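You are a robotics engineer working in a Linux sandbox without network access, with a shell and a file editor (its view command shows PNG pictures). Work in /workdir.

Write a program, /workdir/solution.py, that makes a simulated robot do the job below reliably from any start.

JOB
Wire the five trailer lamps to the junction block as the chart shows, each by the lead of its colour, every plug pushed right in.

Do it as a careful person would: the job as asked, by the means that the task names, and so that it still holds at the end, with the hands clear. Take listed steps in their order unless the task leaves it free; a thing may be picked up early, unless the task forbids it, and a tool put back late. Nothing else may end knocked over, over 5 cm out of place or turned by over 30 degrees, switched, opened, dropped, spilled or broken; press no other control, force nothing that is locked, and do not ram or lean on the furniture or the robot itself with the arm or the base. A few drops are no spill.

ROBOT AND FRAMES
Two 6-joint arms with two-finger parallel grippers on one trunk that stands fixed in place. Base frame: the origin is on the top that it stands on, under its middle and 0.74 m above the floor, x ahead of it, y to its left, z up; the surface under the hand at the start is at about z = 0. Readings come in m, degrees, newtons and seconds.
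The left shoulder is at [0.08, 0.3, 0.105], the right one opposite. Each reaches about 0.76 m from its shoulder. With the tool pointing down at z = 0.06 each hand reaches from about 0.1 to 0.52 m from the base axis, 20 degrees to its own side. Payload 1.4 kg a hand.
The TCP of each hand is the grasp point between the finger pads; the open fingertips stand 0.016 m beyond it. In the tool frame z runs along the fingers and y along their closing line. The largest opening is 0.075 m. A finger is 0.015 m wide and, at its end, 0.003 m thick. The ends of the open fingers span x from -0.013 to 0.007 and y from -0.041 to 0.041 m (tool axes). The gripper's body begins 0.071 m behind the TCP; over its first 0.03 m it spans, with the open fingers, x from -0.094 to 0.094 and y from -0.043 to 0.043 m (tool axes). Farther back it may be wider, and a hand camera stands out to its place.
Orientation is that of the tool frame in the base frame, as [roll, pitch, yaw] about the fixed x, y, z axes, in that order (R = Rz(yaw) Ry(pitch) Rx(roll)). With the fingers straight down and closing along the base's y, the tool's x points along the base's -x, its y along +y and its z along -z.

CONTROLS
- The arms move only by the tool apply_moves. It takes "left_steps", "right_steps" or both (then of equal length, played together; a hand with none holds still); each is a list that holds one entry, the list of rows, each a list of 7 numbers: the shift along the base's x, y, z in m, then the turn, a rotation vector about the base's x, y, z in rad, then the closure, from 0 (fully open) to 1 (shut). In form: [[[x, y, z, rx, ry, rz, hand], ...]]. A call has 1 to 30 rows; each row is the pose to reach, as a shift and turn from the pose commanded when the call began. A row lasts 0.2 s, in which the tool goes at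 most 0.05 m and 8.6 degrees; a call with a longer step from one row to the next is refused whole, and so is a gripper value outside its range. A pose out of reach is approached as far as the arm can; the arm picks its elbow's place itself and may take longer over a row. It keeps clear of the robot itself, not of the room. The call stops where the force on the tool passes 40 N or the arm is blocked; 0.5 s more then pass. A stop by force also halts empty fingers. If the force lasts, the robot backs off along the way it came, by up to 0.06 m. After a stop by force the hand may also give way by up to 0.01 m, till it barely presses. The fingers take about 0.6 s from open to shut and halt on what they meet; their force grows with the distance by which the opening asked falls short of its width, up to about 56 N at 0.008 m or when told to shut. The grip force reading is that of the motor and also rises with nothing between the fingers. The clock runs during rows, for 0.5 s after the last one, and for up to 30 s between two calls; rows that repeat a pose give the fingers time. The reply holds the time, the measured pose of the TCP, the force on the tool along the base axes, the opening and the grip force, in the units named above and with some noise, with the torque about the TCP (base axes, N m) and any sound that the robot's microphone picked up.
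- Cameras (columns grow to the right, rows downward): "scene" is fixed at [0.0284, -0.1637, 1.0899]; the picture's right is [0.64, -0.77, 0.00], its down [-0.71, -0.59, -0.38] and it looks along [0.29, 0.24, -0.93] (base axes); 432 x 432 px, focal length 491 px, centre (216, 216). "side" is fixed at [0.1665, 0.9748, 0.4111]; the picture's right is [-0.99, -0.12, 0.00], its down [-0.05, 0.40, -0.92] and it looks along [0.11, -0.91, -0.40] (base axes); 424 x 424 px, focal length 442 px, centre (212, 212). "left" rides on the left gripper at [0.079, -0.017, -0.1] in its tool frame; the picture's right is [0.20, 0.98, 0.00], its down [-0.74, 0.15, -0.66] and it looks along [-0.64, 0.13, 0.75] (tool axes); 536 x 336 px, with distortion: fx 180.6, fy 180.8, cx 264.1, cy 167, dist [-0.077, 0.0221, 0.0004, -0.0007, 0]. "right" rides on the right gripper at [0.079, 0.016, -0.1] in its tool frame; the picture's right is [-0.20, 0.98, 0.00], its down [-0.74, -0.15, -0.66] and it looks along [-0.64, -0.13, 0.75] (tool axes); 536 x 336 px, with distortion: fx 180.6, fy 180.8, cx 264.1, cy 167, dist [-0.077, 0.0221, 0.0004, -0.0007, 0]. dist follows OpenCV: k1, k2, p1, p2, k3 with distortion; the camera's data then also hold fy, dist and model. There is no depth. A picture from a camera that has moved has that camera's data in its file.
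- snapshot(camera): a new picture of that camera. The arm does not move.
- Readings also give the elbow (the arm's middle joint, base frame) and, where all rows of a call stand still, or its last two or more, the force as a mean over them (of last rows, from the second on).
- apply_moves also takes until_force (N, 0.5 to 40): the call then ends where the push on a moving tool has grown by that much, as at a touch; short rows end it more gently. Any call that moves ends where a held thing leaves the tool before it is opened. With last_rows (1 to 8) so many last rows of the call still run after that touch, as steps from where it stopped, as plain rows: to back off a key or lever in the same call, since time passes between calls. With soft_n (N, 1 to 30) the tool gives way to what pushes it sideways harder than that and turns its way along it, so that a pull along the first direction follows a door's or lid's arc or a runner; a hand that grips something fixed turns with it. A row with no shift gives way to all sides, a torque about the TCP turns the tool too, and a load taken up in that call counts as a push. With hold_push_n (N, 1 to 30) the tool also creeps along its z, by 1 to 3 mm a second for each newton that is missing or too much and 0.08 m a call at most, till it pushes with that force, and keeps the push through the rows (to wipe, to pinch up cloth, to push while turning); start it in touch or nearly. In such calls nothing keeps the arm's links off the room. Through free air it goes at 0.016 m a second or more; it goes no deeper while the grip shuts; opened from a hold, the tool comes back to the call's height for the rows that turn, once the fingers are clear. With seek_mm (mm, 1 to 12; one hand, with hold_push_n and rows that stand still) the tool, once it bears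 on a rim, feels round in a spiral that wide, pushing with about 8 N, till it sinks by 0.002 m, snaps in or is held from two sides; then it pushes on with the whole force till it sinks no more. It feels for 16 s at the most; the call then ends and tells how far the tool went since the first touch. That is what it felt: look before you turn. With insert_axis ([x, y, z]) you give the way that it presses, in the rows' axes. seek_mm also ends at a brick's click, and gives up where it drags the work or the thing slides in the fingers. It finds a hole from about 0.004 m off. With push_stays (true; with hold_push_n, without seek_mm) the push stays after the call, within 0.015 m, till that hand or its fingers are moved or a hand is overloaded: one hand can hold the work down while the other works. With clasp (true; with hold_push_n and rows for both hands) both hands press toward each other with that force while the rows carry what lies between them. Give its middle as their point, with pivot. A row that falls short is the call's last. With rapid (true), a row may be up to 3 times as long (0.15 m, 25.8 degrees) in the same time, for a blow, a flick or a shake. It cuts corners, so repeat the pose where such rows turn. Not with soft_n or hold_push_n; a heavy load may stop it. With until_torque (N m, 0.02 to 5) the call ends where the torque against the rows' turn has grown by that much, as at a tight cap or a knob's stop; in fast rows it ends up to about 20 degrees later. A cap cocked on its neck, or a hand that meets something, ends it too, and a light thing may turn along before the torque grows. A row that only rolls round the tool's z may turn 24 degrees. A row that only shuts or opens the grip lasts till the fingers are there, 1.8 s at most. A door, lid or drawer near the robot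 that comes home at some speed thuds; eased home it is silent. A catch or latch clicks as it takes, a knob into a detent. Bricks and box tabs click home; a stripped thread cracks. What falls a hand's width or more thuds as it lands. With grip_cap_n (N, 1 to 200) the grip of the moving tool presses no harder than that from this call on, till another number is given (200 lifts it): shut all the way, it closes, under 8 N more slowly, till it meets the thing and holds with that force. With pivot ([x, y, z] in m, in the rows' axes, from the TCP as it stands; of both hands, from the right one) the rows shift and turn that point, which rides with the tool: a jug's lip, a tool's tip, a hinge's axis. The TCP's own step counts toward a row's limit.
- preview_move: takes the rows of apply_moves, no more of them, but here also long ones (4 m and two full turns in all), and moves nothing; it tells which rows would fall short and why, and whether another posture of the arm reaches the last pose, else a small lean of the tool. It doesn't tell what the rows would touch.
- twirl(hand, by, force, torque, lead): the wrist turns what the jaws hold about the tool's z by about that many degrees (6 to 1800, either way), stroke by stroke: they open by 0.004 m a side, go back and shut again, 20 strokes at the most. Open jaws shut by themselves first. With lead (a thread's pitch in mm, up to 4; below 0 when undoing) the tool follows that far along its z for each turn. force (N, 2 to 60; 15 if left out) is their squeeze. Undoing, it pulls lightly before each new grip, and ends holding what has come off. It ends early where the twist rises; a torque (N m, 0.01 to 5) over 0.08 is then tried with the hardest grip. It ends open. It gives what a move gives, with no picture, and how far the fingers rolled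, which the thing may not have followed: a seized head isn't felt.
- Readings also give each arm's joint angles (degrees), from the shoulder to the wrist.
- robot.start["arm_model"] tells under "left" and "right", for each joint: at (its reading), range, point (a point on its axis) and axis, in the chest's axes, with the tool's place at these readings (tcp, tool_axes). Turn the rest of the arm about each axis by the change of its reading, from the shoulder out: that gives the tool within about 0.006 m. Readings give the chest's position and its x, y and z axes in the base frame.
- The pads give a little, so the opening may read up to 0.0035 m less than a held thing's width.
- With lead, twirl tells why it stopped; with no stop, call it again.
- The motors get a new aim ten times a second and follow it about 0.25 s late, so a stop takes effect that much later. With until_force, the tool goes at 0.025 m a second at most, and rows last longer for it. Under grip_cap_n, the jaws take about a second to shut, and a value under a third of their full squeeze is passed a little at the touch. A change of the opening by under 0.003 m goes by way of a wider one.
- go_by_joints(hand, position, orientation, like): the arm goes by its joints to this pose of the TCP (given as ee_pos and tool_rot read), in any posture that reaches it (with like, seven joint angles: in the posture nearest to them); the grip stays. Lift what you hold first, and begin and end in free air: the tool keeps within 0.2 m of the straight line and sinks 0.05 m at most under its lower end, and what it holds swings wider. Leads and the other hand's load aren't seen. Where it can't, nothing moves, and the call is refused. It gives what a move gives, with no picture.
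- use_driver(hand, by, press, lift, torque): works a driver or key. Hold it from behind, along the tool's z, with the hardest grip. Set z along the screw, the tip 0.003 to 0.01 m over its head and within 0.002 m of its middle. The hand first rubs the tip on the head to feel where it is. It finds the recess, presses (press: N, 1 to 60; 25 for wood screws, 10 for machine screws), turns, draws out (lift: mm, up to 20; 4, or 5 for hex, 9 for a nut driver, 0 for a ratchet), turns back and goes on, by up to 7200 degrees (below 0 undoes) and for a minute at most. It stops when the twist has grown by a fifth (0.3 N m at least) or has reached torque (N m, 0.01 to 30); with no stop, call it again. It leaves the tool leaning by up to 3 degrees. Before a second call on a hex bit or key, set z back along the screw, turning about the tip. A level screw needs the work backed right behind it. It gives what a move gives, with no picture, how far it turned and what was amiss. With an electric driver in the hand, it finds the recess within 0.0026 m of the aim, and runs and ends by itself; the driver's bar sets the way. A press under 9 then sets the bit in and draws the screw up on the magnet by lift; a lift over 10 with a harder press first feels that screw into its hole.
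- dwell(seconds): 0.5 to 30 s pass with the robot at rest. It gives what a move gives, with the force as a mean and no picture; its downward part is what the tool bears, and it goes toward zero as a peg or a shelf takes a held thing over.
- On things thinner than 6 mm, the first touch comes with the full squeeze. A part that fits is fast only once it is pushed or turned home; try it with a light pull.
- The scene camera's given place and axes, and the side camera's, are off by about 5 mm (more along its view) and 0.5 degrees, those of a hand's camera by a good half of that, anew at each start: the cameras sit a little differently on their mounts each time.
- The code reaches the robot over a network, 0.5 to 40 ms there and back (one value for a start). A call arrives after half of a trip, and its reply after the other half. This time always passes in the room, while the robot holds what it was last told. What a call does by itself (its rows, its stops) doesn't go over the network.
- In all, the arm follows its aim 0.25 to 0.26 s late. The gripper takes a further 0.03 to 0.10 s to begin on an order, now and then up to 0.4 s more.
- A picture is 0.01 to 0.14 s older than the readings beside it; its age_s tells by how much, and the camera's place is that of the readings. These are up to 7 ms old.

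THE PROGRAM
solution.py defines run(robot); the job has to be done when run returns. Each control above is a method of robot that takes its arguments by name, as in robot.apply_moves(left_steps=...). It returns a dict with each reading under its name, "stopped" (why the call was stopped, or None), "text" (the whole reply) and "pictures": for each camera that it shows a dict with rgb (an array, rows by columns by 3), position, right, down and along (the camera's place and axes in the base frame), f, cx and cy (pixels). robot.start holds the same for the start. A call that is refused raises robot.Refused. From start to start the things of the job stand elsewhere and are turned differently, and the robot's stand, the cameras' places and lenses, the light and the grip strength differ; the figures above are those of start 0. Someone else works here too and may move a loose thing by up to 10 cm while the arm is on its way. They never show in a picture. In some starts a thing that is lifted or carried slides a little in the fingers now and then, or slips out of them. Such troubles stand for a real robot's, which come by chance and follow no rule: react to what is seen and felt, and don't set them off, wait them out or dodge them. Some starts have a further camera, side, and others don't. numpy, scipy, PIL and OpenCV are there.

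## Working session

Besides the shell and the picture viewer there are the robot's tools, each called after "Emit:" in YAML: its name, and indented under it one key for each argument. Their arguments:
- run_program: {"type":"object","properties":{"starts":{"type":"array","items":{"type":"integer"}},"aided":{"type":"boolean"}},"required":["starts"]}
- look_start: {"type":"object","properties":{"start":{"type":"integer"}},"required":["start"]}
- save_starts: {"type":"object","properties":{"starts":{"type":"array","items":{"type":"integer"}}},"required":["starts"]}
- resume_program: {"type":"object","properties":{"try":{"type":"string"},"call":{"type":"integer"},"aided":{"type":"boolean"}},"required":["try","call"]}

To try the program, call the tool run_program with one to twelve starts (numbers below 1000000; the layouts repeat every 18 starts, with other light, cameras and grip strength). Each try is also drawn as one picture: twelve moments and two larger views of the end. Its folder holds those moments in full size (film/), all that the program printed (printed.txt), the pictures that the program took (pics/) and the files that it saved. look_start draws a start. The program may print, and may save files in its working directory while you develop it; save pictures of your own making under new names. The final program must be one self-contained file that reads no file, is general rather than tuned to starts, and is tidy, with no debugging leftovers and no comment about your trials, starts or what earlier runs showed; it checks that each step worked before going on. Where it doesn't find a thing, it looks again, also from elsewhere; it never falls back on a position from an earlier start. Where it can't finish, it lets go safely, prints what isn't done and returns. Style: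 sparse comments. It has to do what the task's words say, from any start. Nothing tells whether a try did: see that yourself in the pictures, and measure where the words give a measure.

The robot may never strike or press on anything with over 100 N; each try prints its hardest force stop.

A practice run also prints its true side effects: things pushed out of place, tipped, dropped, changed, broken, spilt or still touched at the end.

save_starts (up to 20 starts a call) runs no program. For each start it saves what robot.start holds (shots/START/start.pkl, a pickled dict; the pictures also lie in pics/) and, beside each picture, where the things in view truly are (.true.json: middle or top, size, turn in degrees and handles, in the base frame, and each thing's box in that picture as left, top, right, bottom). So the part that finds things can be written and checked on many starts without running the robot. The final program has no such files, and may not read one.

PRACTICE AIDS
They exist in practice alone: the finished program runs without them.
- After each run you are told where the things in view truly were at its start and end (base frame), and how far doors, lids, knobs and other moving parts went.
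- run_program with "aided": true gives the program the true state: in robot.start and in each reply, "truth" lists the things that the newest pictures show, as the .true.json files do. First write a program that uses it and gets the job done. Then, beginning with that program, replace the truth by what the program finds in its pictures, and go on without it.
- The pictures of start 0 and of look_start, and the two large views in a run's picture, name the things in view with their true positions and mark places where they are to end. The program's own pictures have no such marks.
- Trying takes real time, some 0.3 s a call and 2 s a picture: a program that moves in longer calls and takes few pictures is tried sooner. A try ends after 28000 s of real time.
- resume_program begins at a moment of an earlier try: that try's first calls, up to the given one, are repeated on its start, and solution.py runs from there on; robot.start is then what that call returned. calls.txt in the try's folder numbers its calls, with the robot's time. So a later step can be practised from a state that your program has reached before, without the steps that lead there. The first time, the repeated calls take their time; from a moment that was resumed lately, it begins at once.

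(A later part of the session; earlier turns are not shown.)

```bash
cd /workdir; cat src/f_cell.py src/g_plan.py src/h_chart.py
```

```text
def box_gap(balls, boxes):
    outside = np.maximum(boxes[:, 0] - balls[:, None, :3], balls[:, None, :3] - boxes[:, 1])
    return (np.linalg.norm(np.maximum(outside, 0), axis=2) + np.minimum(outside.max(2), 0) - balls[:, 3:]).min()


def ball_gap(a, b):
    return (np.linalg.norm(a[:, None, :3] - b[:, :3], axis=2) - a[:, 3:] - b[:, 3]).min()


class Cell:
    """What the arms must keep clear of, and the ways round it."""

    STAND = np.array([((-0.05, -0.05, -1), (0.05, 0.05, 0.09)), ((-0.02, -0.02, -1), (0.02, 0.02, 2))]
                     + [((0.025, y - 0.1, -1), (0.097, y + 0.1, 0.02)) for y in (-0.3, 0.3)]
                     + [((0.02, y - 0.042, -1), (0.105, y + 0.042, 0.14)) for y in (-0.3, 0.3)])
    BOARD = ([((0, SOCKETS[name] - width / 2, -1), (depth, SOCKETS[name] + width / 2, height))
              for name, width, depth, height, _ in HOUSINGS]
             + [((0.13, -0.4, -1), (0.4, 0.3, 0.28)), ((-2, -2, -1), (2, -0.68, 2))])

    def __init__(self, board, arms):
        self.board, self.arms = board, arms

    def fixed_gap(self, balls):
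        plugs = [((-0.06, SOCKETS[name] - 0.008, 0.024), (0, SOCKETS[name] + 0.008, 0.042)) for name in self.board.filled]
        local = np.c_[self.board.local(balls[:, :3]), balls[:, 3]]
        return min(box_gap(local, np.array(self.BOARD + plugs)), box_gap(balls, self.STAND))

    def balls(self, hand):
        arm = self.arms[hand]
        posture = Posture(hand, arm.p, arm.R)
        return np.r_[posture.hand_balls(arm.opening), posture.link_balls()]

    def margins(self, hand, p, R, opening=0.024):
        """Degrees that the joints have left at this pose, and the gap to the nearest thing."""
        posture = Posture(hand, p, R)
        if posture.spare < -6:
            return posture.spare, -1.0
        own, links = posture.hand_balls(opening), posture.link_balls()
        if opening == 0:
            own = np.r_[posture.hand_balls(2 * RADIUS), [(*(p + R @ (PAD + HOLD * attitude(0, LEAN)[0])), 0.012)]]
        moving = np.r_[own, links[4:]]
        other = self.balls(HANDS[1 - HANDS.index(hand)])
        return posture.spare, min(self.fixed_gap(moving), ball_gap(own, links[:7]), ball_gap(moving, other) - 0.01)

    def strain(self, hand, p, R, opening=0.024):
        """How tight this pose is: 0 with room to spare, infinite if it can't be had."""
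        spare, gap = self.margins(hand, p, R, opening)
        return np.inf if spare < 3 or gap < 0.001 else float(ramp(spare, 14, 3) + 1.5 * ramp(gap, 0.014, 0.001))

    def screen(self, view):
        """Marks where the arms, the post and the plugs that are home hide the table."""
        balls = [Posture(hand, arm.p, arm.R).link_balls() for hand, arm in self.arms.items()] + [[(0, 0, 0.02, 0.065)]]
        balls += [[(*self.board.world([-back, SOCKETS[name], SOCKET_Z]), 0.012) for back in (0.005, 0.018, 0.031)]
                  for name in self.board.filled]
        for ball in np.concatenate(balls):
            view.hide_ball(ball[:3], ball[3])
        return view

    def on_bench(self, spot, colour):
        x, y, _ = self.board.local(spot)
        return x < (-0.014 if colour == "white" else 0.03) and -0.66 < y < 0.64 and spot[0] > 0.05

    def above(self, hand, p, R, height, opening=0.024, least=0.001):
        """The highest pose straight over this one, up to that height, that the arm can have."""
        while p[2] < height - 0.005:
            higher = p + min(0.015, height - p[2]) * Z
            spare, gap = self.margins(hand, higher, R, opening)
            if spare < 2 or gap < least:
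                break
            p = higher
        return p, R

    def route(self, arm, goal, opening, step):
        """Poses that lead up, across and down to the goal, or None."""
        hand, base = arm.name, shoulder_of(arm.name) * [1, 1, 0]
        ends = [self.margins(hand, *pose, opening) for pose in (arm.aim, goal)]
        if ends[1][0] < 0.5:
            return None
        least = min(0.004, *(gap - 0.002 for _, gap in ends))
        tightest = min(0.5, ends[0][0] - 0.5)
        up, over = (self.above(hand, *pose, 0.115 if pose[0][2] < 0.095 else 0, opening, least) for pose in (arm.aim, goal))
        twists = [Posture(hand, *pose).joints[5] for pose in (up, over)]

        def easy(share, keep):
            out = ((1 - share) * up[0] + share * over[0] - base) * [1, 1, 0]
            yaw = heading(out) - keep * np.degrees(np.interp(share, (0, 1), twists))
            return base + unit(out) * np.clip(np.linalg.norm(out), 0.26, 0.4) + 0.13 * Z, attitude(yaw, 20)

        def clear(p, R):
            spare, gap = self.margins(hand, p, R, opening)
            floor = min(0.095, *(end[2] + 0.3 * apart(p, end) for end in (up[0], over[0]))) - 0.012
            return spare > tightest and gap > least and p[2] > floor

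        for keep, shares in ((1, ()), (0.8, (0.5,)), (0.8, (0.15, 0.85)), (0, (0.5,)), (0, (0, 1)), (0, (0, 0.5, 1))):
            across = swing(hand, [up, *(easy(share, keep) for share in shares), over], step)
            if all(clear(*pose) for pose in across):
                return straight([arm.aim, up], step) + across + straight([over, goal], 0.03)
        return None


class Grasp:
    """A way to take a lead, so far behind its plug's front, and where to bring it."""

    def __init__(self, hand, plug, behind, point, axis, flip=0, lean=LEAN, roll=0):
        self.hand, self.plug, self.behind, self.axis = hand, plug, behind, axis
        self.flip, self.lean, self.roll = flip, lean, roll
        self.on_plug = behind < BARREL
        self.radius = RADIUS if self.on_plug else LEAD_RADIUS
        self.point = point * [1, 1, 0] + self.radius * Z
        self.cost, self.socket, self.entry, self.rest = 0.0, None, 0, None

    def pose(self, point=None, axis=None, opening=0.02):
        """The tool's pose with its pads at this point of the lead and its tips on the table."""
        point, axis = (self.point, self.axis) if point is None else (point, axis)
        R = attitude(heading(axis) + self.flip, self.lean, self.roll)
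        return point - (R @ PAD) * [1, 1, 0] + (tip_depth(R, opening) - self.radius) * Z, R

    def fits(self, width):
        """Whether fingers shut to this width hold the one thing that they should."""
        return 0.0108 < width < 0.0136 if self.on_plug else 0.001 < width < 0.006

    def adapt(self, point, axis):
        """Rolls the hand as need be to reach the lead where it has turned out to lie."""
        for self.roll in sorted(self.roll + np.arange(-12, 13, 4), key=lambda roll: abs(roll - self.roll)):
            p, R = self.pose(point, axis)
            if abs(self.roll) < 23 and min(Posture(self.hand, p + up * Z, R).spare for up in (-0.005, 0.04)) > 1.5:
                return True
        return False


class Planner:
    """Chooses which plug to take next, with which hand, and where to lay it if it must be taken anew."""

    def __init__(self, cell):
        self.cell, self.board = cell, cell.board
        self.entries = {(hand, name): self.entry(hand, name) for hand in HANDS for name in SOCKETS}
        self.setbacks, self.crowded, self.misses = [], [], []

    def note(self, grasp):
        self.setbacks.append((grasp.plug.colour, grasp.hand, grasp.point))

    def failures(self, colour, hand, point):
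        return sum(1 if h == hand else 0.4 for c, h, p in self.setbacks if c == colour and apart(p, point) < 0.017)

    def entry(self, hand, name):
        """Cost and roll of the easiest way for that hand to push a plug into that socket."""
        options = []
        for roll in (0, 10, -10, 20, -20, 28, -28):
            R = attitude(self.board.yaw, LEAN, roll)
            p = self.board.socket(name) - HOLD * self.board.R[:, 0] - R @ PAD
            posture = Posture(hand, p, R)
            pressed = Posture(hand, *posture.strained(24 * self.board.R[:, 0], self.board.socket(name)))
            spare = min(posture.spare, pressed.spare, Posture(hand, p + [-0.04, 0, 0.06], R).spare)
            options.append((np.inf if spare < 5 else abs(roll) / 30 + ramp(spare, 20, 5), roll))
        return min(options)

    def hover(self, grasp):
        """Where the hand first looks at the lead: well over it, and drawn back from the board."""
        p, R = grasp.pose()
        back = p - 0.012 * ramp(self.board.local(p)[0], -0.07, -0.04) * self.board.R[:, 0]
        return max((self.cell.above(grasp.hand, q, R, p[2] + 0.08) for q in (back, p)), key=lambda pose: round(pose[0][2], 3))

    def rate(self, grasp, point=None, axis=None):
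        p, R = grasp.pose(point, axis)
        if Posture(grasp.hand, p + 0.062 * Z, R).spare < 2.5:
            return np.inf
        return self.cell.strain(grasp.hand, p, R) + abs(grasp.roll) / 30

    def direct(self, plug, name):
        """The best grasp from which this plug can go straight into that socket, or None."""
        best = None
        for hand in HANDS:
            extra, entry = self.entries[hand, name]
            extra += 0.8 * self.misses.count((hand, name))
            for roll in (0, 9, -9, 17, -17):
                if extra + abs(roll) / 30 >= (best.cost if best else np.inf):
                    break
                grasp = Grasp(hand, plug, HOLD, plug.at(HOLD), plug.axis, roll=roll)
                grasp.cost = extra + self.rate(grasp) + 2 * self.failures(plug.colour, hand, grasp.point)
                if grasp.cost < (best.cost if best else np.inf):
                    grasp.socket, grasp.entry, best = name, entry, grasp
        return best

    def handles(self, plug, line, bench):
        """Grasps by which this plug, or the lead behind it, can be moved; the best first."""
        spots = []
        if plug.view:
            free = room(plug.view, plug.colour, plug.at(HOLD), plug.axis, RADIUS)
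            spots.append((HOLD, plug.at(HOLD), plug.axis, ramp(free, 0.012, 0.008).sum() * 0.6))
        free, shows = bench.clearance(plug.colour, line), bench.shows(plug.colour, line)
        spots += [(BOOT + 0.005 * k, line[k], unit(line[k - 4] - line[k + 4]), 1 + 1.5 * ramp(free[k], 0.02, 0.004))
                  for k in range(5, min(len(line) - 4, 72), 4) if shows[k - 2:k + 3].min() > 0.4]
        grasps = []
        for (behind, point, axis, cost), hand, flip in itertools.product(spots, HANDS, (0, 180)):
            options = [Grasp(hand, plug, behind, point, axis, flip, lean, roll)
                       for lean, roll in ((5, 0), (20, 0), (10, 14), (10, -14))]
            for grasp in options:
                grasp.cost = (cost + 6 * behind + self.rate(grasp) + grasp.lean / 100
                              + 2.5 * self.failures(plug.colour, hand, point))
            grasps.append(min(options, key=lambda g: g.cost))
        return sorted((g for g in grasps if g.cost < np.inf), key=lambda g: g.cost)

    def resting_place(self, grasp, source, name, bench):
        """Where to bring the gripped point, so that the plug is then easy to take for that socket."""
        plug = grasp.plug
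        spots = grid([0.16, -0.5, grasp.radius], 0.02 * Y, 0.02 * X, 52, 14).reshape(-1, 3)
        if grasp.on_plug:
            yaws = np.repeat(np.arange(-100, 101, 20), len(spots))
            ends = spots = np.tile(spots, (11, 1))
            axes = np.c_[np.cos(np.radians(yaws)), np.sin(np.radians(yaws)), 0 * yaws]
            cost = 0.7 * (1 - np.sum(axes * unit(spots - source), 1)) + np.abs(yaws) / 300
        else:
            axes = unit((plug.middle - spots) * [1, 1, 0])
            ends = spots + axes * (grasp.behind - HOLD)
            cost = np.where(apart(spots, plug.middle) > grasp.behind + 0.035, 0.0, np.inf)
        free = bench.clearance(plug.colour, np.stack([ends - 0.01 * axes, ends, ends + 0.02 * axes], 1)).min(1)
        cost += 3 * apart(spots, grasp.point) + 2.5 * ramp(free, 0.035, 0.008) + ramp(free, 0.07, 0.03) / 3
        cost += 2 * ramp(self.board.local(ends)[:, 0], -0.1, -0.05) + 2 * apart(ends, self.board.socket(name))
        cost[(self.board.local(spots)[:, 0] > -0.05) | (apart(ends, plug.at(HOLD)) < 0.03)] = np.inf
        for other, colour in self.board.filled.items():
            if colour == plug.colour:
                cost[apart(spots, self.board.socket(other)) > LEAD_LENGTH - grasp.behind - 0.05] = np.inf
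        found, good = [], 0
        for k in np.argsort(cost)[:500]:
            if cost[k] == np.inf or good > 4:
                break
            strain = self.rate(grasp, spots[k], axes[k])
            if strain > 0.9:
                continue
            ways = (about(Z, a) @ axes[k] for a in (0, 15, -15))
            onward = [self.direct(Plug(plug.colour, ends[k] + HOLD * way, way), name) for way in ways]
            if all(onward):
                good += 1
                found.append((cost[k] + strain + np.mean([g.cost for g in onward]), k))
            elif apart(ends[k], [0.28, 0, 0]) < apart(plug.middle, [0.28, 0, 0]) - 0.05:
                found.append((cost[k] + strain + 4, k))
        if not found:
            return None
        total, k = min(found)
        return spots[k], axes[k], total

    def relay(self, plug, name, bench):
        """The best way to lay this plug somewhere else, or None."""
        line = bench.trace(plug.colour, plug.at(BOOT))
        source = line[min(len(line) - 1, 50)] if len(line) > 12 else plug.at(0.2)
        best = None
        for n, grasp in enumerate(self.handles(plug, line, bench)[:14]):
            if best and (grasp.cost + 1 > best.cost or n > 5):
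                break
            found = self.resting_place(grasp, source, name, bench)
            if found:
                grasp.rest, grasp.cost = found[:2], grasp.cost + found[2]
                best = grasp if best is None or grasp.cost < best.cost else best
        return best

    def choose(self, plugs, open_sockets, views):
        """The next grasp, or None. Plugs near the board go first, before leads are laid over them."""
        options = []
        for plug in plugs:
            names = sorted(open_sockets[plug.colour], key=lambda name: -SOCKETS[name])
            mates = [p for p in plugs if p.colour == plug.colour and p is not plug]
            leftmost = plug.middle[1] > mates[0].middle[1] if mates else plug.axis[1] > 0
            name = names[0 if leftmost else -1]
            order = -8 * self.board.local(plug.middle)[0] + 2 * ramp(plug.score, 0.6, 0.3)
            for other in plugs:
                x, y, _ = self.board.local(other.middle)
                order += (other is not plug) * ramp(x, -0.15, -0.1) * ramp(abs(y - SOCKETS[name]), 0.1, 0.05)
            grasp = plug.view and self.direct(plug, name)
            crowded = any(colour == plug.colour and apart(point, plug.at(HOLD)) < 0.012 for colour, point in self.crowded)
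            if grasp and grasp.cost < 3.5 and not crowded:
                tight = room(plug.view, plug.colour, plug.at(HOLD), plug.axis, RADIUS).min()
                options.append((order + 0.5 * grasp.cost + 1.5 * ramp(tight, 0.016, 0.009), plug, name, grasp))
            options.append((order + 2 + 0.7 * sum(c == plug.colour for c, _, _ in self.setbacks), plug, name, None))
        dbg("options", " ".join("%s>%s%s:%.1f" % (p.colour[:2], n, "" if g else "(relay)", c) for c, p, n, g in sorted(options, key=lambda o: o[0])[:6]))
        bench = None
        for _, plug, name, grasp in sorted(options, key=lambda option: option[0]):
            if not grasp:
                bench = bench or Bench(views, self.board)
                grasp = self.relay(plug, name, bench)
            if grasp:
                return grasp
        return None


def lettering(text, size):
    """That text as a blurred patch of ink that fills the given width and height."""
    image = np.zeros((60, 400), np.uint8)
    cv2.putText(image, text, (10, 45), cv2.FONT_HERSHEY_SIMPLEX, 1.2, 255, 4)
    left, top, width, height = cv2.boundingRect(image)
    patch = cv2.resize(image[top:top + height, left:left + width].astype(np.float32), size, interpolation=cv2.INTER_AREA)
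    return cv2.GaussianBlur(np.pad(patch, 3), (0, 0), 1.0)


def read_chart(view, board):
    """How clearly this picture shows the chart that leans behind the block, and the sockets that it gives each colour."""
    pixel, up = 0.0013, about(Y, 29) @ Z
    uv = view.project(board.world(grid([0.12, 0.35, 0] + 0.3 * up, -pixel * Y, -pixel * up, 680, 230)))
    seen = view.visible(uv)
    grey = view.sample(view.grey, uv, cv2.INTER_CUBIC)
    ink = np.where(seen, np.clip(1 - grey / (ndimage.maximum_filter(cv2.blur(grey, (5, 5)), 31) + 1e-3), 0, 1), 0).astype(np.float32)
    shown = {colour: view.sample(view.mask(colour), uv) * seen for colour in COLOURS + ("red", "orange") if colour != "white"}

    def stacked(image, size, pitch):
        mean = cv2.blur(image.astype(np.float32), size)
        return np.array([np.roll(mean, -round(n * pitch), 0) for n in range(5)])

    def column(pitch):
        boxes = stacked(ink * (1 - np.max(list(shown.values()), 0)), (21, 19), pitch) - np.roll(stacked(ink, (21, 3), pitch), round(pitch / 2), 1)
        bars = np.roll(stacked(np.max([shown[colour] for colour in COLOURS if colour in shown], 0), (100, 13), pitch), -round(2.9 * pitch), 2)
        score = (boxes.min(0) + bars.mean(0))[15:round(215 - 4 * pitch), 15:360]
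        return score.max(), pitch, np.array(np.unravel_index(np.argmax(score), score.shape)) + 15

    score, pitch, (top, left) = max((column(pitch) for pitch in np.arange(27, 32.5, 0.75)), key=lambda found: found[0])
    first = round(left + 5.1 * pitch)
    lenses = stacked(shown["red"] + shown["orange"], (15, 19), pitch).mean(0)[top - 9:top + 10, first:first + 30]
    drop, right = np.array(np.unravel_index(np.argmax(lenses), lenses.shape)) + [-9, first]
    rows = np.round(top + pitch * np.arange(5)).astype(int)
    bars = np.array([[shown[colour][row + drop // 2 - 5:row + drop // 2 + 6, left + 25:right - 20].mean() if colour in shown else 0.2
                      for colour in COLOURS] for row in rows])
    lamps, fits = [name for name, *_ in HOUSINGS if not name.isdigit()], np.zeros((5, 5))
    for (n, row), (k, (name, *_, lens)) in itertools.product(enumerate(rows + drop), enumerate(h for h in HOUSINGS if h[0] in lamps)):
        strip = ink[max(row - 14, 0):row + 16, right + 9:right + 128]
        sizes = itertools.product(range(52, 66, 3) if name == "plate" else range(88, 104, 2), (12, 14))
        fits[n, k] = max(cv2.matchTemplate(strip, lettering(name.upper(), size), cv2.TM_CCOEFF_NORMED).max() for size in sizes)
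        fits[n, k] += 0.5 * (shown[lens][row - 5:row + 6, right - 4:right + 5].mean() if lens else 0.3)
    colours, named = (linear_sum_assignment(table, maximize=True)[1] for table in (bars, fits))
    clear = min(score, *(2 * bars[range(5), colours]), *(fits[range(5), named] - 0.4))
    dbg("chart", score, pitch, top, left, drop, right - left, bars[range(5), colours] * 10, fits[range(5), named] * 10)
    keep("chart", fits=fits, bars=bars)
    return clear, {COLOURS[colour]: [str(n + 1), lamps[lamp]] for n, (colour, lamp) in enumerate(zip(colours, named))}
```

```bash
cd /workdir; cat src/j_watch.py
```

```text
PARK = {hand: (np.array([0.2, 0.4 * SIDE[hand], 0.15]), attitude(0, 3)) for hand in HANDS}
# Where along the board each hand stops to look at the sockets.
STOPS = {"left": (0.0, 0.14, 0.28), "right": (-0.08, -0.24, -0.39)}


class Site:
    """Both arms and what they have found out: the board, the chart and the loose plugs."""

    def __init__(self, robot):
        self.robot = robot
        self.arms = {hand: Arm(robot, hand) for hand in HANDS}
        self.board = self.cell = None
        self.scene_fix = np.zeros(3), np.eye(3)
        self.wiring, self.plugs, self.views, self.phantoms = {}, [], [], []

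    def open_sockets(self):
        return {colour: [name for name in names if name not in self.board.filled] for colour, names in self.wiring.items()}

    def travel(self, arm, goal, opening=None, step=0.045):
        poses = self.cell.route(arm, goal, arm.opening if opening is None else opening, step)
        dbg("travel", arm.name, "NO ROUTE" if poses is None else len(poses))
        return poses is not None and arm.play(poses + poses[-1:], opening)

    def rise(self, arm, back):
        """Goes up from the work, drawing back as far as the joints allow."""
        for share in (1, 0):
            stations = [(arm.p + share * back + 0.008 * Z, arm.R), (arm.p + 1.5 * share * back + 0.045 * Z, arm.R)]
            if min(Posture(arm.name, *station).spare for station in stations) > 1:
                break
        return arm.go(*stations, step=0.016, settle=1)

    def park(self, arm):
        for _ in range(3):
            if np.linalg.norm(arm.p - PARK[arm.name][0]) < 0.02:
                break
            if not self.travel(arm, PARK[arm.name], 0.03):
                arm.aim = arm.p, arm.R
                self.rise(arm, -0.012 * self.board.R[:, 0])
                if arm.p[2] > 0.11 and not self.travel(arm, PARK[arm.name], 0.03):
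                    arm.play(swing(arm.name, [arm.aim, PARK[arm.name]], 0.025), 0.03)
        if np.linalg.norm(arm.aim[0] - arm.p) > 0.005:
            dbg("RESYNC", (arm.aim[0] - arm.p) * 1e3)
            arm.aim = arm.p, arm.R

    def fixed_views(self):
        views = []
        for name in self.robot.start["pictures"]:
            if name not in HANDS:
                view = View(self.robot.snapshot(camera=name)["pictures"][name])
                if name == "scene":
                    view.p, view.R = self.scene_fix[0] + self.scene_fix[1] @ view.p, self.scene_fix[1] @ view.R
                views.append(view)
        return views

    def sight(self, arm, close=False):
        """A picture with its camera set right against the board, and the features that did it."""
        view = arm.look()
        shift, tilt = arm.fix(arm.p)
        view.p, view.R = arm.p + shift + tilt @ (view.p - arm.p), tilt @ view.R
        features = self.board.locate(view, arm.p + shift, close)
        if features:
            p, R = arm.pose_in(view)
            arm.fixes.append((arm.p, p - arm.p, R @ arm.R.T))
        dbg("sight", close, [k if isinstance(k, str) else "_" + k[0] for k in features], arm.fix(arm.p)[0] * 1e3, np.degrees(turn_of(arm.fix(arm.p)[1])))
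        return view, features

    def tour(self):
        """Pictures of the sockets from all along the board, each with its features."""
        sights = []
        for hand, arm in self.arms.items():
            for y in STOPS[hand]:
                for back, height in ((0.07, 0.1), (0.055, 0.115), (0.09, 0.09)):
                    pose = arm.as_read(self.board.world([-back, y, height]), attitude(self.board.yaw, LEAN))
                    if self.travel(arm, pose, 0.05):
                        view, features = self.sight(arm)
                        rings = [name for name in features if name in SOCKETS]
                        if len(rings) >= 3:
                            self.board.learn_labels(view, rings)
                        if len(features) >= 2:
                            sights.append((view, features))
                            break
            self.park(arm)
        return sights

    def recentre(self):
        """Moves the board, and the camera that found it, to where the arms reckon it to be."""
        read, shifts, _ = (np.array(column) for column in zip(*(fix for arm in self.arms.values() for fix in arm.fixes)))
        a, b = (points - points.mean(0) for points in (read + shifts, read))
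        twist = np.degrees(np.arctan2(np.cross(a, b)[:, 2].sum(), (a * b)[:, :2].sum() + 0.05))
        R = about(Z, twist)
        shift = (read.mean(0) - R @ (read + shifts).mean(0)) * [1, 1, 0]
        dbg("recentre", (shift + R @ self.board.origin - self.board.origin) * 1e3, twist)
        self.board.origin, self.board.yaw = shift + R @ self.board.origin, self.board.yaw + twist
        self.scene_fix = shift, R
        for arm in self.arms.values():
            arm.fixes = [(p, shift + R @ (p + off) - p, R @ tilt) for p, off, tilt in arm.fixes]

    def survey(self):
        """Finds the board and reads the chart. Tells whether both were made out."""
        views = [View(picture) for picture in self.robot.start["pictures"].values()]
        for hand, arm in self.arms.items():
            arm.play(swing(hand, [arm.aim, PARK[hand]], 0.045) + [PARK[hand]], 0.075)
            views.append(arm.look())
            arm.calibrate([View(self.robot.start["pictures"][hand]), views[-1]])
        fixed = self.fixed_views()
        self.board = Board.from_lenses(fixed[:1]) or Board.from_lenses(fixed + views)
        if self.board is None:
            return False
        dbg("board", self.board.origin * 1e3, self.board.yaw)
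        self.cell = Cell(self.board, self.arms)
        sights = self.tour()
        if not sights:
            return False
        best = 0.1
        for view in fixed[:1] + [view for view, _ in sights] + views:
            clear, wiring = read_chart(view, self.board)
            if clear > best:
                best, self.wiring = clear, wiring
            if best > 0.33:
                break
        dbg("wiring", best, self.wiring == WIRING)
        self.recentre()
        return bool(self.wiring)

    def glance(self, arms):
        views = self.fixed_views()
        for arm in arms:
            views.append(arm.look())
            self.board.locate(views[-1], arm.p)
        return [self.cell.screen(view) for view in views]

    def overview(self):
        self.views = self.glance(self.arms.values())
        self.gather(self.views)

    def scan(self):
        """Swings each arm over its part of the table, to look there and to clear the fixed cameras' view."""
        views = []
        for hand, arm in self.arms.items():
            for bearing, reach in ((50, 0.2), (-15, 0.2), (-55, 0.19), (-65, 0.3)):
                yaw = bearing * SIDE[hand]
                if self.travel(arm, (shoulder_of(hand) * [1, 1, 0] + reach * toward(yaw) + 0.14 * Z, attitude(yaw, -5)), 0.05):
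                    views += self.glance([arm])
            self.park(arm)
        self.views += views
        self.gather(views)

    def gather(self, views):
        """Keeps the likeliest loose plugs of each colour; near pictures count for more, old finds for less."""
        def doubt(plug):
            refuted = sum(colour == plug.colour and apart(point, plug.at(HOLD)) < 0.02 for colour, point in self.phantoms)
            return 100 * np.linalg.norm(plug.middle - plug.view.p) / plug.view.K[0, 0] - plug.score + 0.3 * refuted

        plugs = []
        for colour, names in self.open_sockets().items():
            if names:
                found = [plug for view in views for plug in find_plugs(view, colour, self.cell.on_bench)]
                found = sorted(found + [plug for plug in self.plugs if plug.colour == colour], key=doubt)
                best = [p for n, p in enumerate(found) if all(apart(p.middle, q.middle) > 0.04 for q in found[:n])]
                plugs += [p for p in best if p.score > 0.3 and doubt(p) < 0.15][:len(names)]
        dbg("plugs", " ".join("%s(%.0f,%.0f|%.0f|%.2f)" % (p.colour[:2], *(p.at(0.0155)[:2] * 1e3), heading(p.axis), p.score) for p in plugs))
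        keep("plugs", plugs=[(p.colour, p.front, p.axis, p.score) for p in plugs], origin=self.board.origin, yaw=self.board.yaw, filled=dict(self.board.filled))
        for plug in plugs:
            plug.score *= 0.8
        self.plugs = plugs

    def stand_ins(self):
        """For each lead whose plug doesn't show, the end of what does."""
        bench, ends = Bench(self.views, self.board), []
        for colour, names in self.open_sockets().items():
            known = [plug.at(BOOT) for plug in self.plugs if plug.colour == colour]
            if len(known) < len(names):
                known += [self.board.world([-0.07, SOCKETS[name], 0]) for name in self.wiring[colour] if name not in names]
                ends.append(bench.loose_end(colour, known[0] if known else None))
        return [end for end in ends if end]

    def gap(self, views, name, colour):
        """How far that plug stands out of the socket: infinite if it isn't there, None if these pictures don't tell."""
        barrel = self.board.world(grid([-0.008, SOCKETS[name] - 0.003, SOCKET_Z + 0.002], -0.004 * X, 0.003 * Y, 5, 3)).reshape(-1, 3)
        gaps = []
        for view in sorted(views, key=lambda view: np.linalg.norm(view.p - barrel[0])):
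            uv = view.project(barrel)
            if view.visible(uv).mean() > 0.7 and np.linalg.norm(view.p - barrel[0]) < 0.27:
                plug = in_socket(view, self.board, name, colour)
                fill = view.sample(view.mask(colour), uv)[view.visible(uv)].mean()
                dbg("gap", name, colour, "dist", np.linalg.norm(view.p - barrel[0]), "fill", float(fill), "score", plug.score, self.board.local(plug.front)[0] * -1e3, "true", truth(colour, plug.middle))
                if fill < 0.12:
                    gaps.append(np.inf)
                elif plug.score > 0.5:
                    gaps.append(-self.board.local(plug.front)[0])
        return min(gaps[:2]) if gaps else None
```

```bash
cd /workdir; cat src/k_job.py devwrap.py mk.py dv.py
```

```text
WIRING = {"yellow": ["1", "left tail"], "white": ["2", "plate"], "brown": ["3", "left side"], "green": ["4", "right tail"], "blue": ["5", "right side"]}
# Offsets (left, up) tried in turn when the pin doesn't find its socket.
SEARCH = ((0, 0), (0, 0.003), (0, -0.003), (0.003, 0), (-0.003, 0))
SEATED = 0.0022


class Job(Site):
    """Takes the plugs one by one and pushes them home."""

    def __init__(self, robot):
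        super().__init__(robot)
        self.planner = None

    def refind(self, view, grasp, point, axis, reach):
        """The gripping point and direction as this close view shows them, and the plug; or None."""
        colour = grasp.plug.colour
        if not grasp.on_plug:
            point, axis, shown = on_lead(view, colour, point, axis, min(reach, 0.025))
            dbg("on lead", point * 1e3, heading(axis), float(shown))
            return (point, axis, None) if shown > 0.4 else None
        found = [plug for plug in find_plugs(view, colour, lambda spot, _: True, point, (reach, reach)) if plug.score > 0.35]
        for guess in found:
            if guess.axis @ axis > 0.6:
                plug = on_table(view, guess, 0.01)
                plug.view = view
                keep("plug", front=plug.front, axis=plug.axis, colour=colour)
                dbg("refind", plug.at(0.0155) * 1e3, heading(plug.axis), guess.score, plug.score, "true", truth(colour, plug.middle))
                return plug.at(HOLD), unit(plug.axis * [1, 1, 0]), plug
        self.plugs = [plug for plug in self.plugs if plug is not grasp.plug] + found[:1]
        self.phantoms += [] if found else [(colour, grasp.point)]
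        return None

    def approach(self, arm, grasp):
        """Brings the open fingers over the lead, looking twice on the way. Gives the pose to go down to, and the plug."""
        if not self.travel(arm, self.planner.hover(grasp), 0.03):
            return None
        point, axis = grasp.point, grasp.axis
        for reach in (0.05, 0.03):
            view = arm.look()
            found = self.refind(view, grasp, point, axis, reach)
            if found is None:
                dbg("LOST")
                return None
            point, axis, plug = found
            free = room(view, grasp.plug.colour, point, axis, grasp.radius)
            dbg("room", free * 1e3)
            if grasp.socket and free.min() < RADIUS + 0.0035:
                dbg("CROWDED")
                self.planner.crowded.append((plug.colour, grasp.point))
                return None
            pads = np.clip(free - 0.005, grasp.radius + 0.0015, grasp.radius + (0.005 if grasp.roll else 0.008))
            middle = point + (pads[1] - pads[0]) / 2 * np.cross(Z, axis)
            moved = apart(point, grasp.point) > 0.025 or axis @ grasp.axis < 0.9
            if not grasp.adapt(middle, axis) or moved and self.cell.margins(arm.name, *grasp.pose(middle, axis))[1] < -0.002:
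                dbg("UNREACHABLE")
                return None
            p, R = grasp.pose(middle, axis, pads.sum())
            if not arm.go((p + (0.032 if reach > 0.04 else 0.02) * Z, R), step=0.03, opening=pads.sum(), settle=int(reach > 0.04)):
                return None
        return p, R, plug

    @staticmethod
    def between_fingers(arm, plug):
        """The plug once more, now that the fingertips have told how high the table is."""
        view, ray = arm.look(), plug.middle - plug.view.p
        sunk = arm.p[2] - tip_depth(arm.R, arm.width) + RADIUS - plug.middle[2]
        fit = on_table(view, plug.moved(np.clip(sunk, -0.004, 0.004) * ray / ray[2], np.eye(3)), 0.0012)
        fit.view = view
        keep("plug", front=fit.front, axis=fit.axis, colour=fit.colour)
        dbg("down", sunk * 1e3, "rel", about(Z, -heading(fit.axis)) @ (fit.at(HOLD) - arm.p - arm.R @ PAD) * 1e3, fit.score, "true", truth(fit.colour, fit.middle))
        return fit

    def pick(self, arm, grasp):
        """Takes hold of the lead and lifts it. Gives the plug in the tool's frame, or None."""
        found = self.approach(arm, grasp)
        if found is None:
            return None
        p, R, plug = found
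        arm.touch_down(p, R, 0.003 if plug else 0.012)
        if plug:
            plug = self.between_fingers(arm, plug)
            axis = unit(plug.axis * [1, 1, 0])
            miss = (plug.at(HOLD) - arm.p - arm.R @ PAD) @ axis
            if grasp.socket and abs(miss) > 0.0025:
                p = arm.p + np.clip(miss, -0.012, 0.012) * axis
                arm.shift(0.005 * Z)
                arm.touch_down(p, R, 0.001)
                plug = self.between_fingers(arm, plug)
        sink = (arm.opening / 2 - grasp.radius) * abs(np.sin(np.radians(grasp.roll)))
        arm.play([(arm.aim[0] - (sink + 0.001) * Z, arm.aim[1])] * 3, 0.0)
        self.plugs = [other for other in self.plugs if other.colour != grasp.plug.colour]
        if not grasp.fits(arm.width):
            dbg("BAD WIDTH", arm.width * 1e3)
            return self.let_go(arm)
        held = grasp.plug
        if plug:
            held, level = plug.moved(-arm.R.T @ arm.p, arm.R.T), arm.R.T @ np.cross(Z, axis)
            held = Plug(plug.colour, held.front - level * held.front[1] / level[1], held.axis - level * held.axis[1] / level[1])
        self.rise(arm, -0.012 * grasp.axis)
        if not grasp.fits(arm.width):
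            dbg("SLIPPED", arm.width * 1e3)
            return self.let_go(arm)
        return held

    def let_go(self, arm):
        arm.grip(max(arm.width + 0.011, 0.016))
        self.rise(arm, -0.007 * toward(angles(arm.R)[0]))

    def lay_down(self, arm, grasp):
        """Brings the lead to its resting place, or back to where it lay, and sets it down."""
        for point, axis in ([grasp.rest] if grasp.rest else []) + [(grasp.point, grasp.axis)]:
            p, R = grasp.pose(point, axis, arm.width)
            trail = 0.0 if grasp.on_plug or self.cell.strain(arm.name, p + 0.045 * axis + 0.025 * Z, R) == np.inf else 0.045
            if arm.width > 0.001 and self.travel(arm, (p + trail * axis + 0.028 * Z, R), step=0.03):
                arm.touch_down(p, R, 0.012)
                break
        self.let_go(arm)

    def press(self, arm, held, home):
        """Slides the pin in and pushes along it. Tells whether it snapped home."""
        arm.heard, reached = "", 0
        ran = arm.go(home, step=0.003)
        dbg("touch: short", (home[0] - arm.p) @ self.board.R[:, 0] * 1e3, "off", (arm.p - home[0]) * 1e3, arm.heard)
        posture = Posture(arm.name, *arm.aim)
        axis, at = posture.R @ held.axis, posture.p + posture.R @ held.front
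        for force in (10 if "snap" in arm.heard else 19, 24):
            if not ran or reached and "snap" in arm.heard:
                break
            poses = [posture.strained(f * axis, at) for f in np.linspace(reached, force, 6)[1:]]
            ran, reached = arm.play(poses + poses[-1:]), force
            dbg("push", force, "short", (home[0] - arm.p) @ axis * 1e3, "off", (arm.p - home[0]) * 1e3, np.degrees(turn_of(arm.R @ home[1].T)), arm.heard)
        if ran:
            arm.play([posture.strained(f * axis, at) for f in np.linspace(reached, 0, 6)[1:]])
        dbg("relaxed: short", (home[0] - arm.p) @ axis * 1e3, "off", (arm.p - home[0]) * 1e3)
        arm.ease()
        return "snap" in arm.heard

    def before(self, name, held, roll, gap, left=0.0, up=0.0):
        """The tool's pose with the held plug in line with that socket, its barrel this far out."""
        R = attitude(self.board.yaw, LEAN, roll)
        R = turn(np.cross(R @ held.axis, self.board.R[:, 0])) @ R
        return self.board.world([-gap, SOCKETS[name] + left, SOCKET_Z + up]) - R @ held.front, R

    def insert(self, arm, grasp, held):
        """Carries the held plug to its socket and pushes it home. Tells whether it snapped."""
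        board, name = self.board, grasp.socket
        reference = in_hand(arm.look(), arm.p, arm.R, held)
        keep("ref", front=held.front, axis=held.axis, colour=held.colour)
        dbg("held", attitude(0, LEAN) @ (held.front - PAD) * 1e3, attitude(0, LEAN) @ held.axis * 57.3, "ref", attitude(0, LEAN) @ (reference.front - held.front) * 1e3, reference.score, "true", truth(held.colour, arm.p))
        inward = np.sign(0.3 * SIDE[arm.name] - board.socket(name)[1])
        for aside, up in ((0.0 if name.isdigit() else 0.036, 0.012), (0.024, 0.035), (-0.024, 0.035)):
            pose = arm.as_read(*self.before(name, held, grasp.entry, 0.04, aside * inward, up))
            if grasp.fits(arm.width) and self.travel(arm, pose, step=0.03) and self.sight(arm)[1]:
                keep("aside", front=held.front, axis=held.axis, colour=held.colour)
                break
        else:
            return False
        for left, up in SEARCH:
            for _ in range(3):
                arm.go(arm.as_read(*self.before(name, held, grasp.entry, PIN + 0.009, left, up)), step=0.012, settle=1)
                if not grasp.fits(arm.width):
                    return False
                view, _ = self.sight(arm, close=True)
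                now = in_hand(view, *arm.pose_in(view), held)
                miss = board.local(held.moved(*arm.pose_in(view)).at(-PIN)) - [0, SOCKETS[name] + left, SOCKET_Z + up]
                keep("held", front=held.front, axis=held.axis, colour=held.colour, p=view.p, R=view.R, tool=arm.pose_in(view), name=name)
                dbg("aim", miss * 1e3, "now", attitude(0, LEAN) @ (now.front - reference.front) * 1e3, now.score, "true", truth(held.colour, arm.p))
                if np.linalg.norm(miss[1:]) < 0.0012:
                    break
            if self.press(arm, held, arm.as_read(*self.before(name, held, grasp.entry, 0.0, left, up))):
                return True
            arm.shift(-0.012 * board.R[:, 0], step=0.006)
        return False

    def reseat(self, name, colour):
        """Takes a plug that stands out of its socket by the barrel again, and pushes it home."""
        hand = min(HANDS, key=lambda hand: self.planner.entries[hand, name])
        arm, roll, axis = self.arms[hand], self.planner.entries[hand, name][1], attitude(0, LEAN)[0]
        held = Plug(colour, PAD + (HOLD + 0.002) * axis, axis)
        if self.travel(arm, arm.as_read(*self.before(name, held, roll, 0.012, 0.0, 0.045)), 0.026) and self.sight(arm)[1]:
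            arm.go(arm.as_read(*self.before(name, held, roll, 0.006, 0.0, 0.022)), step=0.012, settle=1)
            gap = self.gap([self.sight(arm, close=True)[0]], name, colour)
            dbg("RESEAT", name, gap)
            if gap is not None and SEATED / 2 < gap < 0.012:
                arm.go(arm.as_read(*self.before(name, held, roll, gap)), step=0.008, settle=1)
                arm.grip(0.0)
                self.press(arm, held, arm.as_read(*self.before(name, held, roll, 0.0)))
                self.let_go(arm)
        self.park(arm)

    def carry_out(self, grasp):
        arm, colour, name = self.arms[grasp.hand], grasp.plug.colour, grasp.socket
        dbg("GRASP", colour, grasp.hand, "behind", grasp.behind, grasp.point * 1e3, heading(grasp.axis), "flip", grasp.flip, "lean", grasp.lean, "roll", grasp.roll, "->", grasp.socket or (grasp.rest[0] * 1e3, heading(grasp.rest[1])), "entry", grasp.entry, "cost", float(grasp.cost))
        held = self.pick(arm, grasp)
        self.planner.note(grasp)
        if held and not name:
            self.lay_down(arm, grasp)
        elif held:
            snapped = self.insert(arm, grasp, held)
            if not snapped and grasp.fits(arm.width):
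                dbg("NOT IN")
                self.planner.misses.append((arm.name, name))
                found = self.planner.resting_place(grasp, grasp.plug.at(0.2), name, Bench(self.views, self.board))
                grasp.rest = found and found[:2]
                self.lay_down(arm, grasp)
            else:
                self.let_go(arm)
                view, features = self.sight(arm, close=True)
                keep("seat", colour=colour, p=view.p, R=view.R, name=name)
                gap = self.gap([view] if features else [], name, colour)
                dbg("HOME" if snapped else "DROPPED", name, colour, gap, "true", truth(colour, arm.p))
                if gap != np.inf and (snapped or gap is not None):
                    self.board.filled[name] = colour
                    self.planner.setbacks, self.phantoms = [], []
        self.park(arm)

    def review(self):
        """Looks at every socket, notes which hold their plugs and pushes home what stands out. Tells whether all was well."""
        views, well = [view for view, _ in self.tour()], True
        for colour, names in self.wiring.items():
            for name in names:
                gap = self.gap(views, name, colour)
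                dbg("REVIEW", name, gap)
                if gap == np.inf:
                    self.board.filled.pop(name, None)
                elif gap is not None:
                    self.board.filled[name] = colour
                    if gap > SEATED:
                        self.reseat(name, colour)
                        well = False
        return well and len(self.board.filled) == len(SOCKETS)

    def next_grasp(self):
        self.overview()
        grasp = self.planner.choose(self.plugs, self.open_sockets(), self.views)
        if grasp is None or len(self.planner.setbacks) % 5 == 4:
            dbg("SCAN")
            self.scan()
            grasp = self.planner.choose(self.plugs + self.stand_ins(), self.open_sockets(), self.views)
        return grasp

    def work(self):
        """Does the job. Gives what is left undone."""
        if not self.survey():
            return "the board or the chart could not be made out, so nothing is wired"
        self.planner, reviews = Planner(self.cell), 0
        for _ in range(45):
            grasp = len(self.board.filled) < len(SOCKETS) and self.next_grasp()
            if grasp:
                self.carry_out(grasp)
                continue
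            reviews += 1
            if self.review():
                return None
            if reviews == 4:
                break
        missing = [f"{colour} to {name}" for colour, names in self.open_sockets().items() for name in names]
        return ", ".join(missing) or "a plug may not be right in"


def run(robot):
    job = Job(robot)
    left = job.work()
    keep("board", origin=job.board.origin, yaw=job.board.yaw, labels=job.board.labels)
    print(f"Not done: {left}." if left else "All ten plugs are in.")


import pickle as _pk, time as _tm, traceback as _tb
_LOG = []
_T0 = _tm.time()
def dbg(*a):
    s = ' '.join(np.array2string(x, precision=1, suppress_small=True) if isinstance(x, np.ndarray) else ('%.3f' % x if isinstance(x, float) else str(x)) for x in a)
    with open('dbg.txt', 'a') as f: f.write('[%d] %s\n' % (_Proxy.n, ' '.join(s.split(' ')).replace('   ', ' ').replace('  ', ' ')))
def keep(tag, **k):
    _LOG.append(('keep', _Proxy.n, tag, k))
def truth(colour, near):
    T = [t for t in (_Proxy.me.truth or []) if t['name'] == colour + ' plug']
    if not T: return None
    t = min(T, key=lambda t: np.linalg.norm(np.array(t['centre']) - near))
    return '(%.0f %.0f %.0f) tilt %s' % (*(np.array(t['centre']) * 1e3), t['tilt'])
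class _Proxy:
    n = 0
    def __init__(s, robot):
        _Proxy.me = s; s._r = robot; s.start = robot.start; s.Refused = robot.Refused; s.truth = robot.start.get('truth'); _LOG.append(('start', 0, {}, s._strip(robot.start)))
    def _strip(s, r):
        r = dict(r)
        if 'pictures' in r: r['pictures'] = {c: {k: v for k, v in p.items() if k != 'rgb'} for c, p in r['pictures'].items()}
        return r
    def __getattr__(s, name):
        f = getattr(s._r, name)
        def call(**k):
            r = f(**k); _Proxy.n += 1
            _LOG.append((name, _Proxy.n, k, s._strip(r)))
            if 'truth' in r: s.truth = r['truth']
            if name == 'apply_moves':
                h = 'left' if 'left_steps' in k else 'right'; rows = k[h + '_steps'][0]
                extra = [l for l in r['text'].split('\n') if ':' not in l[:22] or l.startswith('sound')]
                dbg('   mv', h[0], len(rows), np.array(rows[-1][:3]) * 1e3, np.degrees(rows[-1][3:6]), {a: b for a, b in k.items() if 'steps' not in a} or '', '-> t%.1f' % r['time'], np.array(r[h + '_ee_pos']) * 1e3, 'F', np.array(r[h + '_ft_force']), 'w%.1f' % (r[h + '_width'] * 1e3), (r['stopped'] or '')[:75], r.get('heard', '') or '')
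            return r
        return call
_run = run
def run(robot):
    try:
        _run(_Proxy(robot))
    except Exception:
        dbg(_tb.format_exc()); print(_tb.format_exc()[-600:])
    finally:
        dbg('real', _tm.time() - _T0)
        _pk.dump(_LOG, open('log.pkl', 'wb'))
import sys,glob
s=''.join(open(f).read() for f in sorted(glob.glob('/workdir/src/[a-y]_*.py')))
for f in sys.argv[1:]: s+=open(f).read()
s+=open('/workdir/devwrap.py').read()
compile(s,'x','exec'); open('/workdir/solution.py','w').write(s); print(len(s.split('\n')),'lines')
import os,glob
os.environ['OPENBLAS_NUM_THREADS']='1'
def source(): return ''.join(open(f).read() for f in sorted(glob.glob('/workdir/src/[a-y]_*.py')))
exec(compile(source(),'core','exec'))
from mont import mont
def dbg(*a): print(*a)
def keep(*a,**k): pass
def truth(*a): return None
from ld import pics
import pickle,json
np.set_printoptions(precision=2,suppress=True,linewidth=200)
BGR=dict(yellow=(0,255,255),white=(255,255,255),brown=(40,90,200),green=(0,220,0),blue=(255,90,0),red=(200,0,200),orange=(0,140,255))
def seg(v):
    return np.clip(sum(v.mask(c)[...,None]*np.array(BGR[c]) for c in BGR),0,255).astype(np.uint8)
def bgr(v): return np.clip(v.rgb[:,:,::-1],0,255).astype(np.uint8).copy()
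def rpy(a): return Rotation.from_euler('xyz',a,degrees=True).as_matrix()
def hview(h,p,L):
    v=View(p); v.tcp=np.array(L[h+'_ee_pos']); v.tool=rpy(L[h+'_tool_rot']); v.hide_gripper(v.tcp,v.tool,L[h+'_width']); return v
class Run:
    def __init__(s,name):
        s.dir=glob.glob(f'/workdir/runs/{name}*')[0] if not os.path.isdir(f'/workdir/runs/{name}') else f'/workdir/runs/{name}'
        s.L=pickle.load(open(s.dir+'/log.pkl','rb')); s.shots={}; s.keeps={}; s.calls={}; last=None
        for kind,n,a,r in s.L:
            if kind=='keep': s.keeps.setdefault(n,[]).append((a,r)); continue
            s.calls[n]=(kind,a,r)
            if 'left_ee_pos' in r: last=r
            if kind=='snapshot': s.shots[n]=(a['camera'],r,last)
        s.files=dict(zip(sorted(s.shots),sorted(f for f in glob.glob(s.dir+'/pics/*.png') if '/000_' not in f)))
    def view(s,n):
        c,r,L=s.shots[n]; p=dict(r['pictures'][c]); p['rgb']=cv2.imread(s.files[n])[:,:,::-1]
        v=hview(c,p,L) if c in HANDS else View(p); v.cam=c; v.truth=r.get('truth'); v.L=L; return v
def crop(v,box=(190,90,340,230),k=4,plugs=(),flip=True,label=None):
    x0,y0,x1,y1=box; im=cv2.resize(bgr(v)[y0:y1,x0:x1],None,fx=k,fy=k,interpolation=cv2.INTER_CUBIC)
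    for p in plugs:
        for u in v.project(p.outline(v.p,(v.p-p.middle)@p.axis<0)[0]): cv2.circle(im,tuple(np.round((u-[x0,y0]+0.5)*k-0.5).astype(int)),1,(0,0,255),-1)
    if flip: im=im[::-1,::-1].copy()
    if label is not None: cv2.putText(im,str(label),(4,18),0,0.6,(0,255,255),2)
    return im
```

```bash
cd /workdir; ls runs; ls runs/007* | head -30; ls runs/007_start4/pics | head -5; ls runs/007_start4/pics | wc -l; cat t19.py t20.py t21.py; df -h . | tail -1
```

```text
002_start0
003_start0
003_start1
003_start13
003_start4
003_start6
003_start8
004_start0
004_start4
004_start6
005_start4
006_start0
006_start2
006_start4
006_start9
007_start13
007_start16
007_start4
007_start6
007_start8
007_start9
runs/007_start13:
calls.txt
dbg.txt
film
film.png
log.pkl
pics
printed.txt
solution.py

runs/007_start16:
calls.txt
dbg.txt
film
film.png
log.pkl
pics
printed.txt
solution.py

runs/007_start4:
calls.txt
dbg.txt
film
film.png
log.pkl
pics
printed.txt
solution.py

000_left.json
000_left.png
000_right.json
000_right.png
000_scene.json
312
import re,sys,glob
import numpy as np
def nums(s): return [float(x) for x in re.findall(r'-?\d+\.?\d*(?:e-?\d+)?',s)]
for d in sorted(glob.glob(f'runs/{sys.argv[1]}_start*')):
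    L=open(d+'/dbg.txt').read().split('\n'); cur=None; first=False
    for i,l in enumerate(L):
        b=l.split('] ',1)[-1]
        if b.startswith('GRASP'): g=b.split(); name=b.split('-> ')[1].split(' entry')[0]; hand=g[2][0]; ent=b.split('entry ')[1].split()[0]
        if b.startswith('touch '): tF=nums(L[i+1].split(' F ')[1])[2]
        if b.startswith('down'): dn=nums(b)
        if b.startswith('held'): h=nums(b); first=True
        if b.startswith('aim'): a=nums(b)
        if b.startswith('touch: short') and first:
            first=False; t=nums(b); F=nums(L[i-1].split(' F ')[1])[:3]
            out=''; j=i+1
            while not L[j].split('] ',1)[1].startswith('relaxed'):
                if ' mv ' in L[j] and L[j+1].split('] ',1)[1].startswith('push'): m=nums(L[j].split(' mv ')[1]); out+=' P(%3.0f,%2.0f° F%3.0f %s%s)'%(np.linalg.norm(m[1:4]),np.linalg.norm(m[4:7]),m[11],'B' if 'blocked' in L[j] else 'S' if 'stopped' in L[j] else '','!' if 'snap' in L[j] else '')
                j+=1
            print('%2s %4s %-6s %s%3s tF%3.0f sunk%5.1f rel%5.1f held%5.1f %4.1f a%4.1f ref%5.1f %4.1f s%.2f now%5.1f %4.1f tilt%3.0f| t%5.1f z%4.1f F%3.0f%s%s rel%5.1f'%(d.split('start')[1],l.split(']')[0][1:],name[:1]+name[-4:],hand,ent,tF,dn[0],dn[1],h[0],h[2],h[5],h[6],h[8],h[9],a[3],a[5],a[-1],t[0],t[3],F[0],'!' if 'snap' in b else ' ',out,nums(L[j].split('] ',1)[1])[0]))
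from dv import *
import sys,dv
dv.dbg=lambda *a:None
for d in sorted(glob.glob(f'runs/{sys.argv[1]}_start*')):
    r=Run(d.split('/')[1]); b=[k for n in r.keeps for t,k in r.keeps[n] if t=='board'][0]; B=Board(b['origin'],b['yaw'])
    last={}
    for n in sorted(r.calls):
        for t in r.calls[n][2].get('truth') or []:
            if 'plug' in t['name'] and abs(t['centre'][2]-0.034)<0.0015 and abs(t['tilt']-90)<6:
                l=B.local(t['centre']); name=min(SOCKETS,key=lambda k:abs(SOCKETS[k]-l[1]))
                if abs(l[0]+0.0155)<0.015: last[name]=np.array(t['centre'])
    xs=[c[0] for c in last.values()]; X0=np.median(xs); Y0=np.median([c[1]-SOCKETS[k] for k,c in last.items()])
    seq=[(n,t,k) for n in sorted(r.keeps) for t,k in r.keeps[n]]; first=False
    for i,(n,t,k) in enumerate(seq):
        if t=='ref': first=True; nref=n
        if t=='held' and first:
            nxt=[r.calls[m] for m in range(n+1,n+3)]
            if nxt[1][0]=='snapshot': continue
            first=False; p=Plug(k['colour'],k['front'],k['axis']).moved(*k['tool']); pred=B.local(p.at(0.0155))-[-0.0155,SOCKETS[k['name']],SOCKET_Z]
            home=last.get(k['name'],np.array([X0,Y0+SOCKETS[k['name']],0]))*[1,1,0]+0.0345*Z
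            T=min([t for t in r.calls[n][2]['truth'] if t['name']==k['colour']+' plug'],key=lambda t:np.linalg.norm(t['centre']-home)); e=(T['centre']-home-pred)*1e3
            Tr=[t for t in r.calls[nref][2]['truth'] if t['name']==k['colour']+' plug']; Tr=max(Tr,key=lambda t:t['centre'][2])
            ok=any('snap' in str(r.calls[m][2].get('heard')) for m in range(n+1,n+4)); A=attitude(0,LEAN)
            L=r.shots[n][2]; h=r.shots[n][0]; fx=np.degrees(turn_of(k['tool'][1]@rpy(L[h+'_tool_rot']).T))
            print('%2s %4d %-10s %s %s err x%5.1f y%5.1f z%5.1f tilt %3.0f (ref %3.0f) tipz%5.1f | held %4.1f %4.1f a%4.1f | fix pitch %4.1f yaw %4.1f F%5.1f'%(d.split('start')[1],n,k['name'],h[0],'ok ' if ok else 'BAD',*e,T['tilt'],Tr['tilt'],(T['centre'][2]-0.0345)*1e3+24*np.sin(np.radians(T['tilt']-90)),*((A@(k['front']-PAD))[[0,2]]*1e3),(A@k['axis'])[2]*57.3,fx[1],fx[2],L[h+'_ft_force'][0] if h+'_ft_force' in L else 0))
from dv import *
import sys
for d in sorted(glob.glob(f'runs/{sys.argv[1]}_start*')):
    r=Run(d.split('/')[1]); b=[k for n in r.keeps for t,k in r.keeps[n] if t=='board'][0]; B=Board(b['origin'],b['yaw']); H={}
    seats={k['name']:(n,k['colour']) for n in sorted(r.keeps) for t,k in r.keeps[n] if t=='seat'}
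    for name,(n0,c) in seats.items():
        h=[]
        for n in sorted(r.shots):
            if n<n0: continue
            for t in r.calls[n][2].get('truth') or []:
                if t['name']==c+' plug' and np.linalg.norm(t['centre']-B.socket(name)+0.0155*X)<0.03:
                    x=round(t['centre'][0]*1e3)
                    if not h or h[-1][1]!=x: h.append((n,x))
        H[name]=h
    x0=np.median([h[-1][1] for h in H.values() if h])
    print(d.split('start')[1],x0,' | '.join('%s %s'%(k,' '.join('%d@%d'%(x-np.ceil(x0),n) for n,x in h)) for k,h in H.items() if len(h)!=1 or h[0][1]<x0-0.6))
/dev/vda        252G  2.0G   80G   3% /
```

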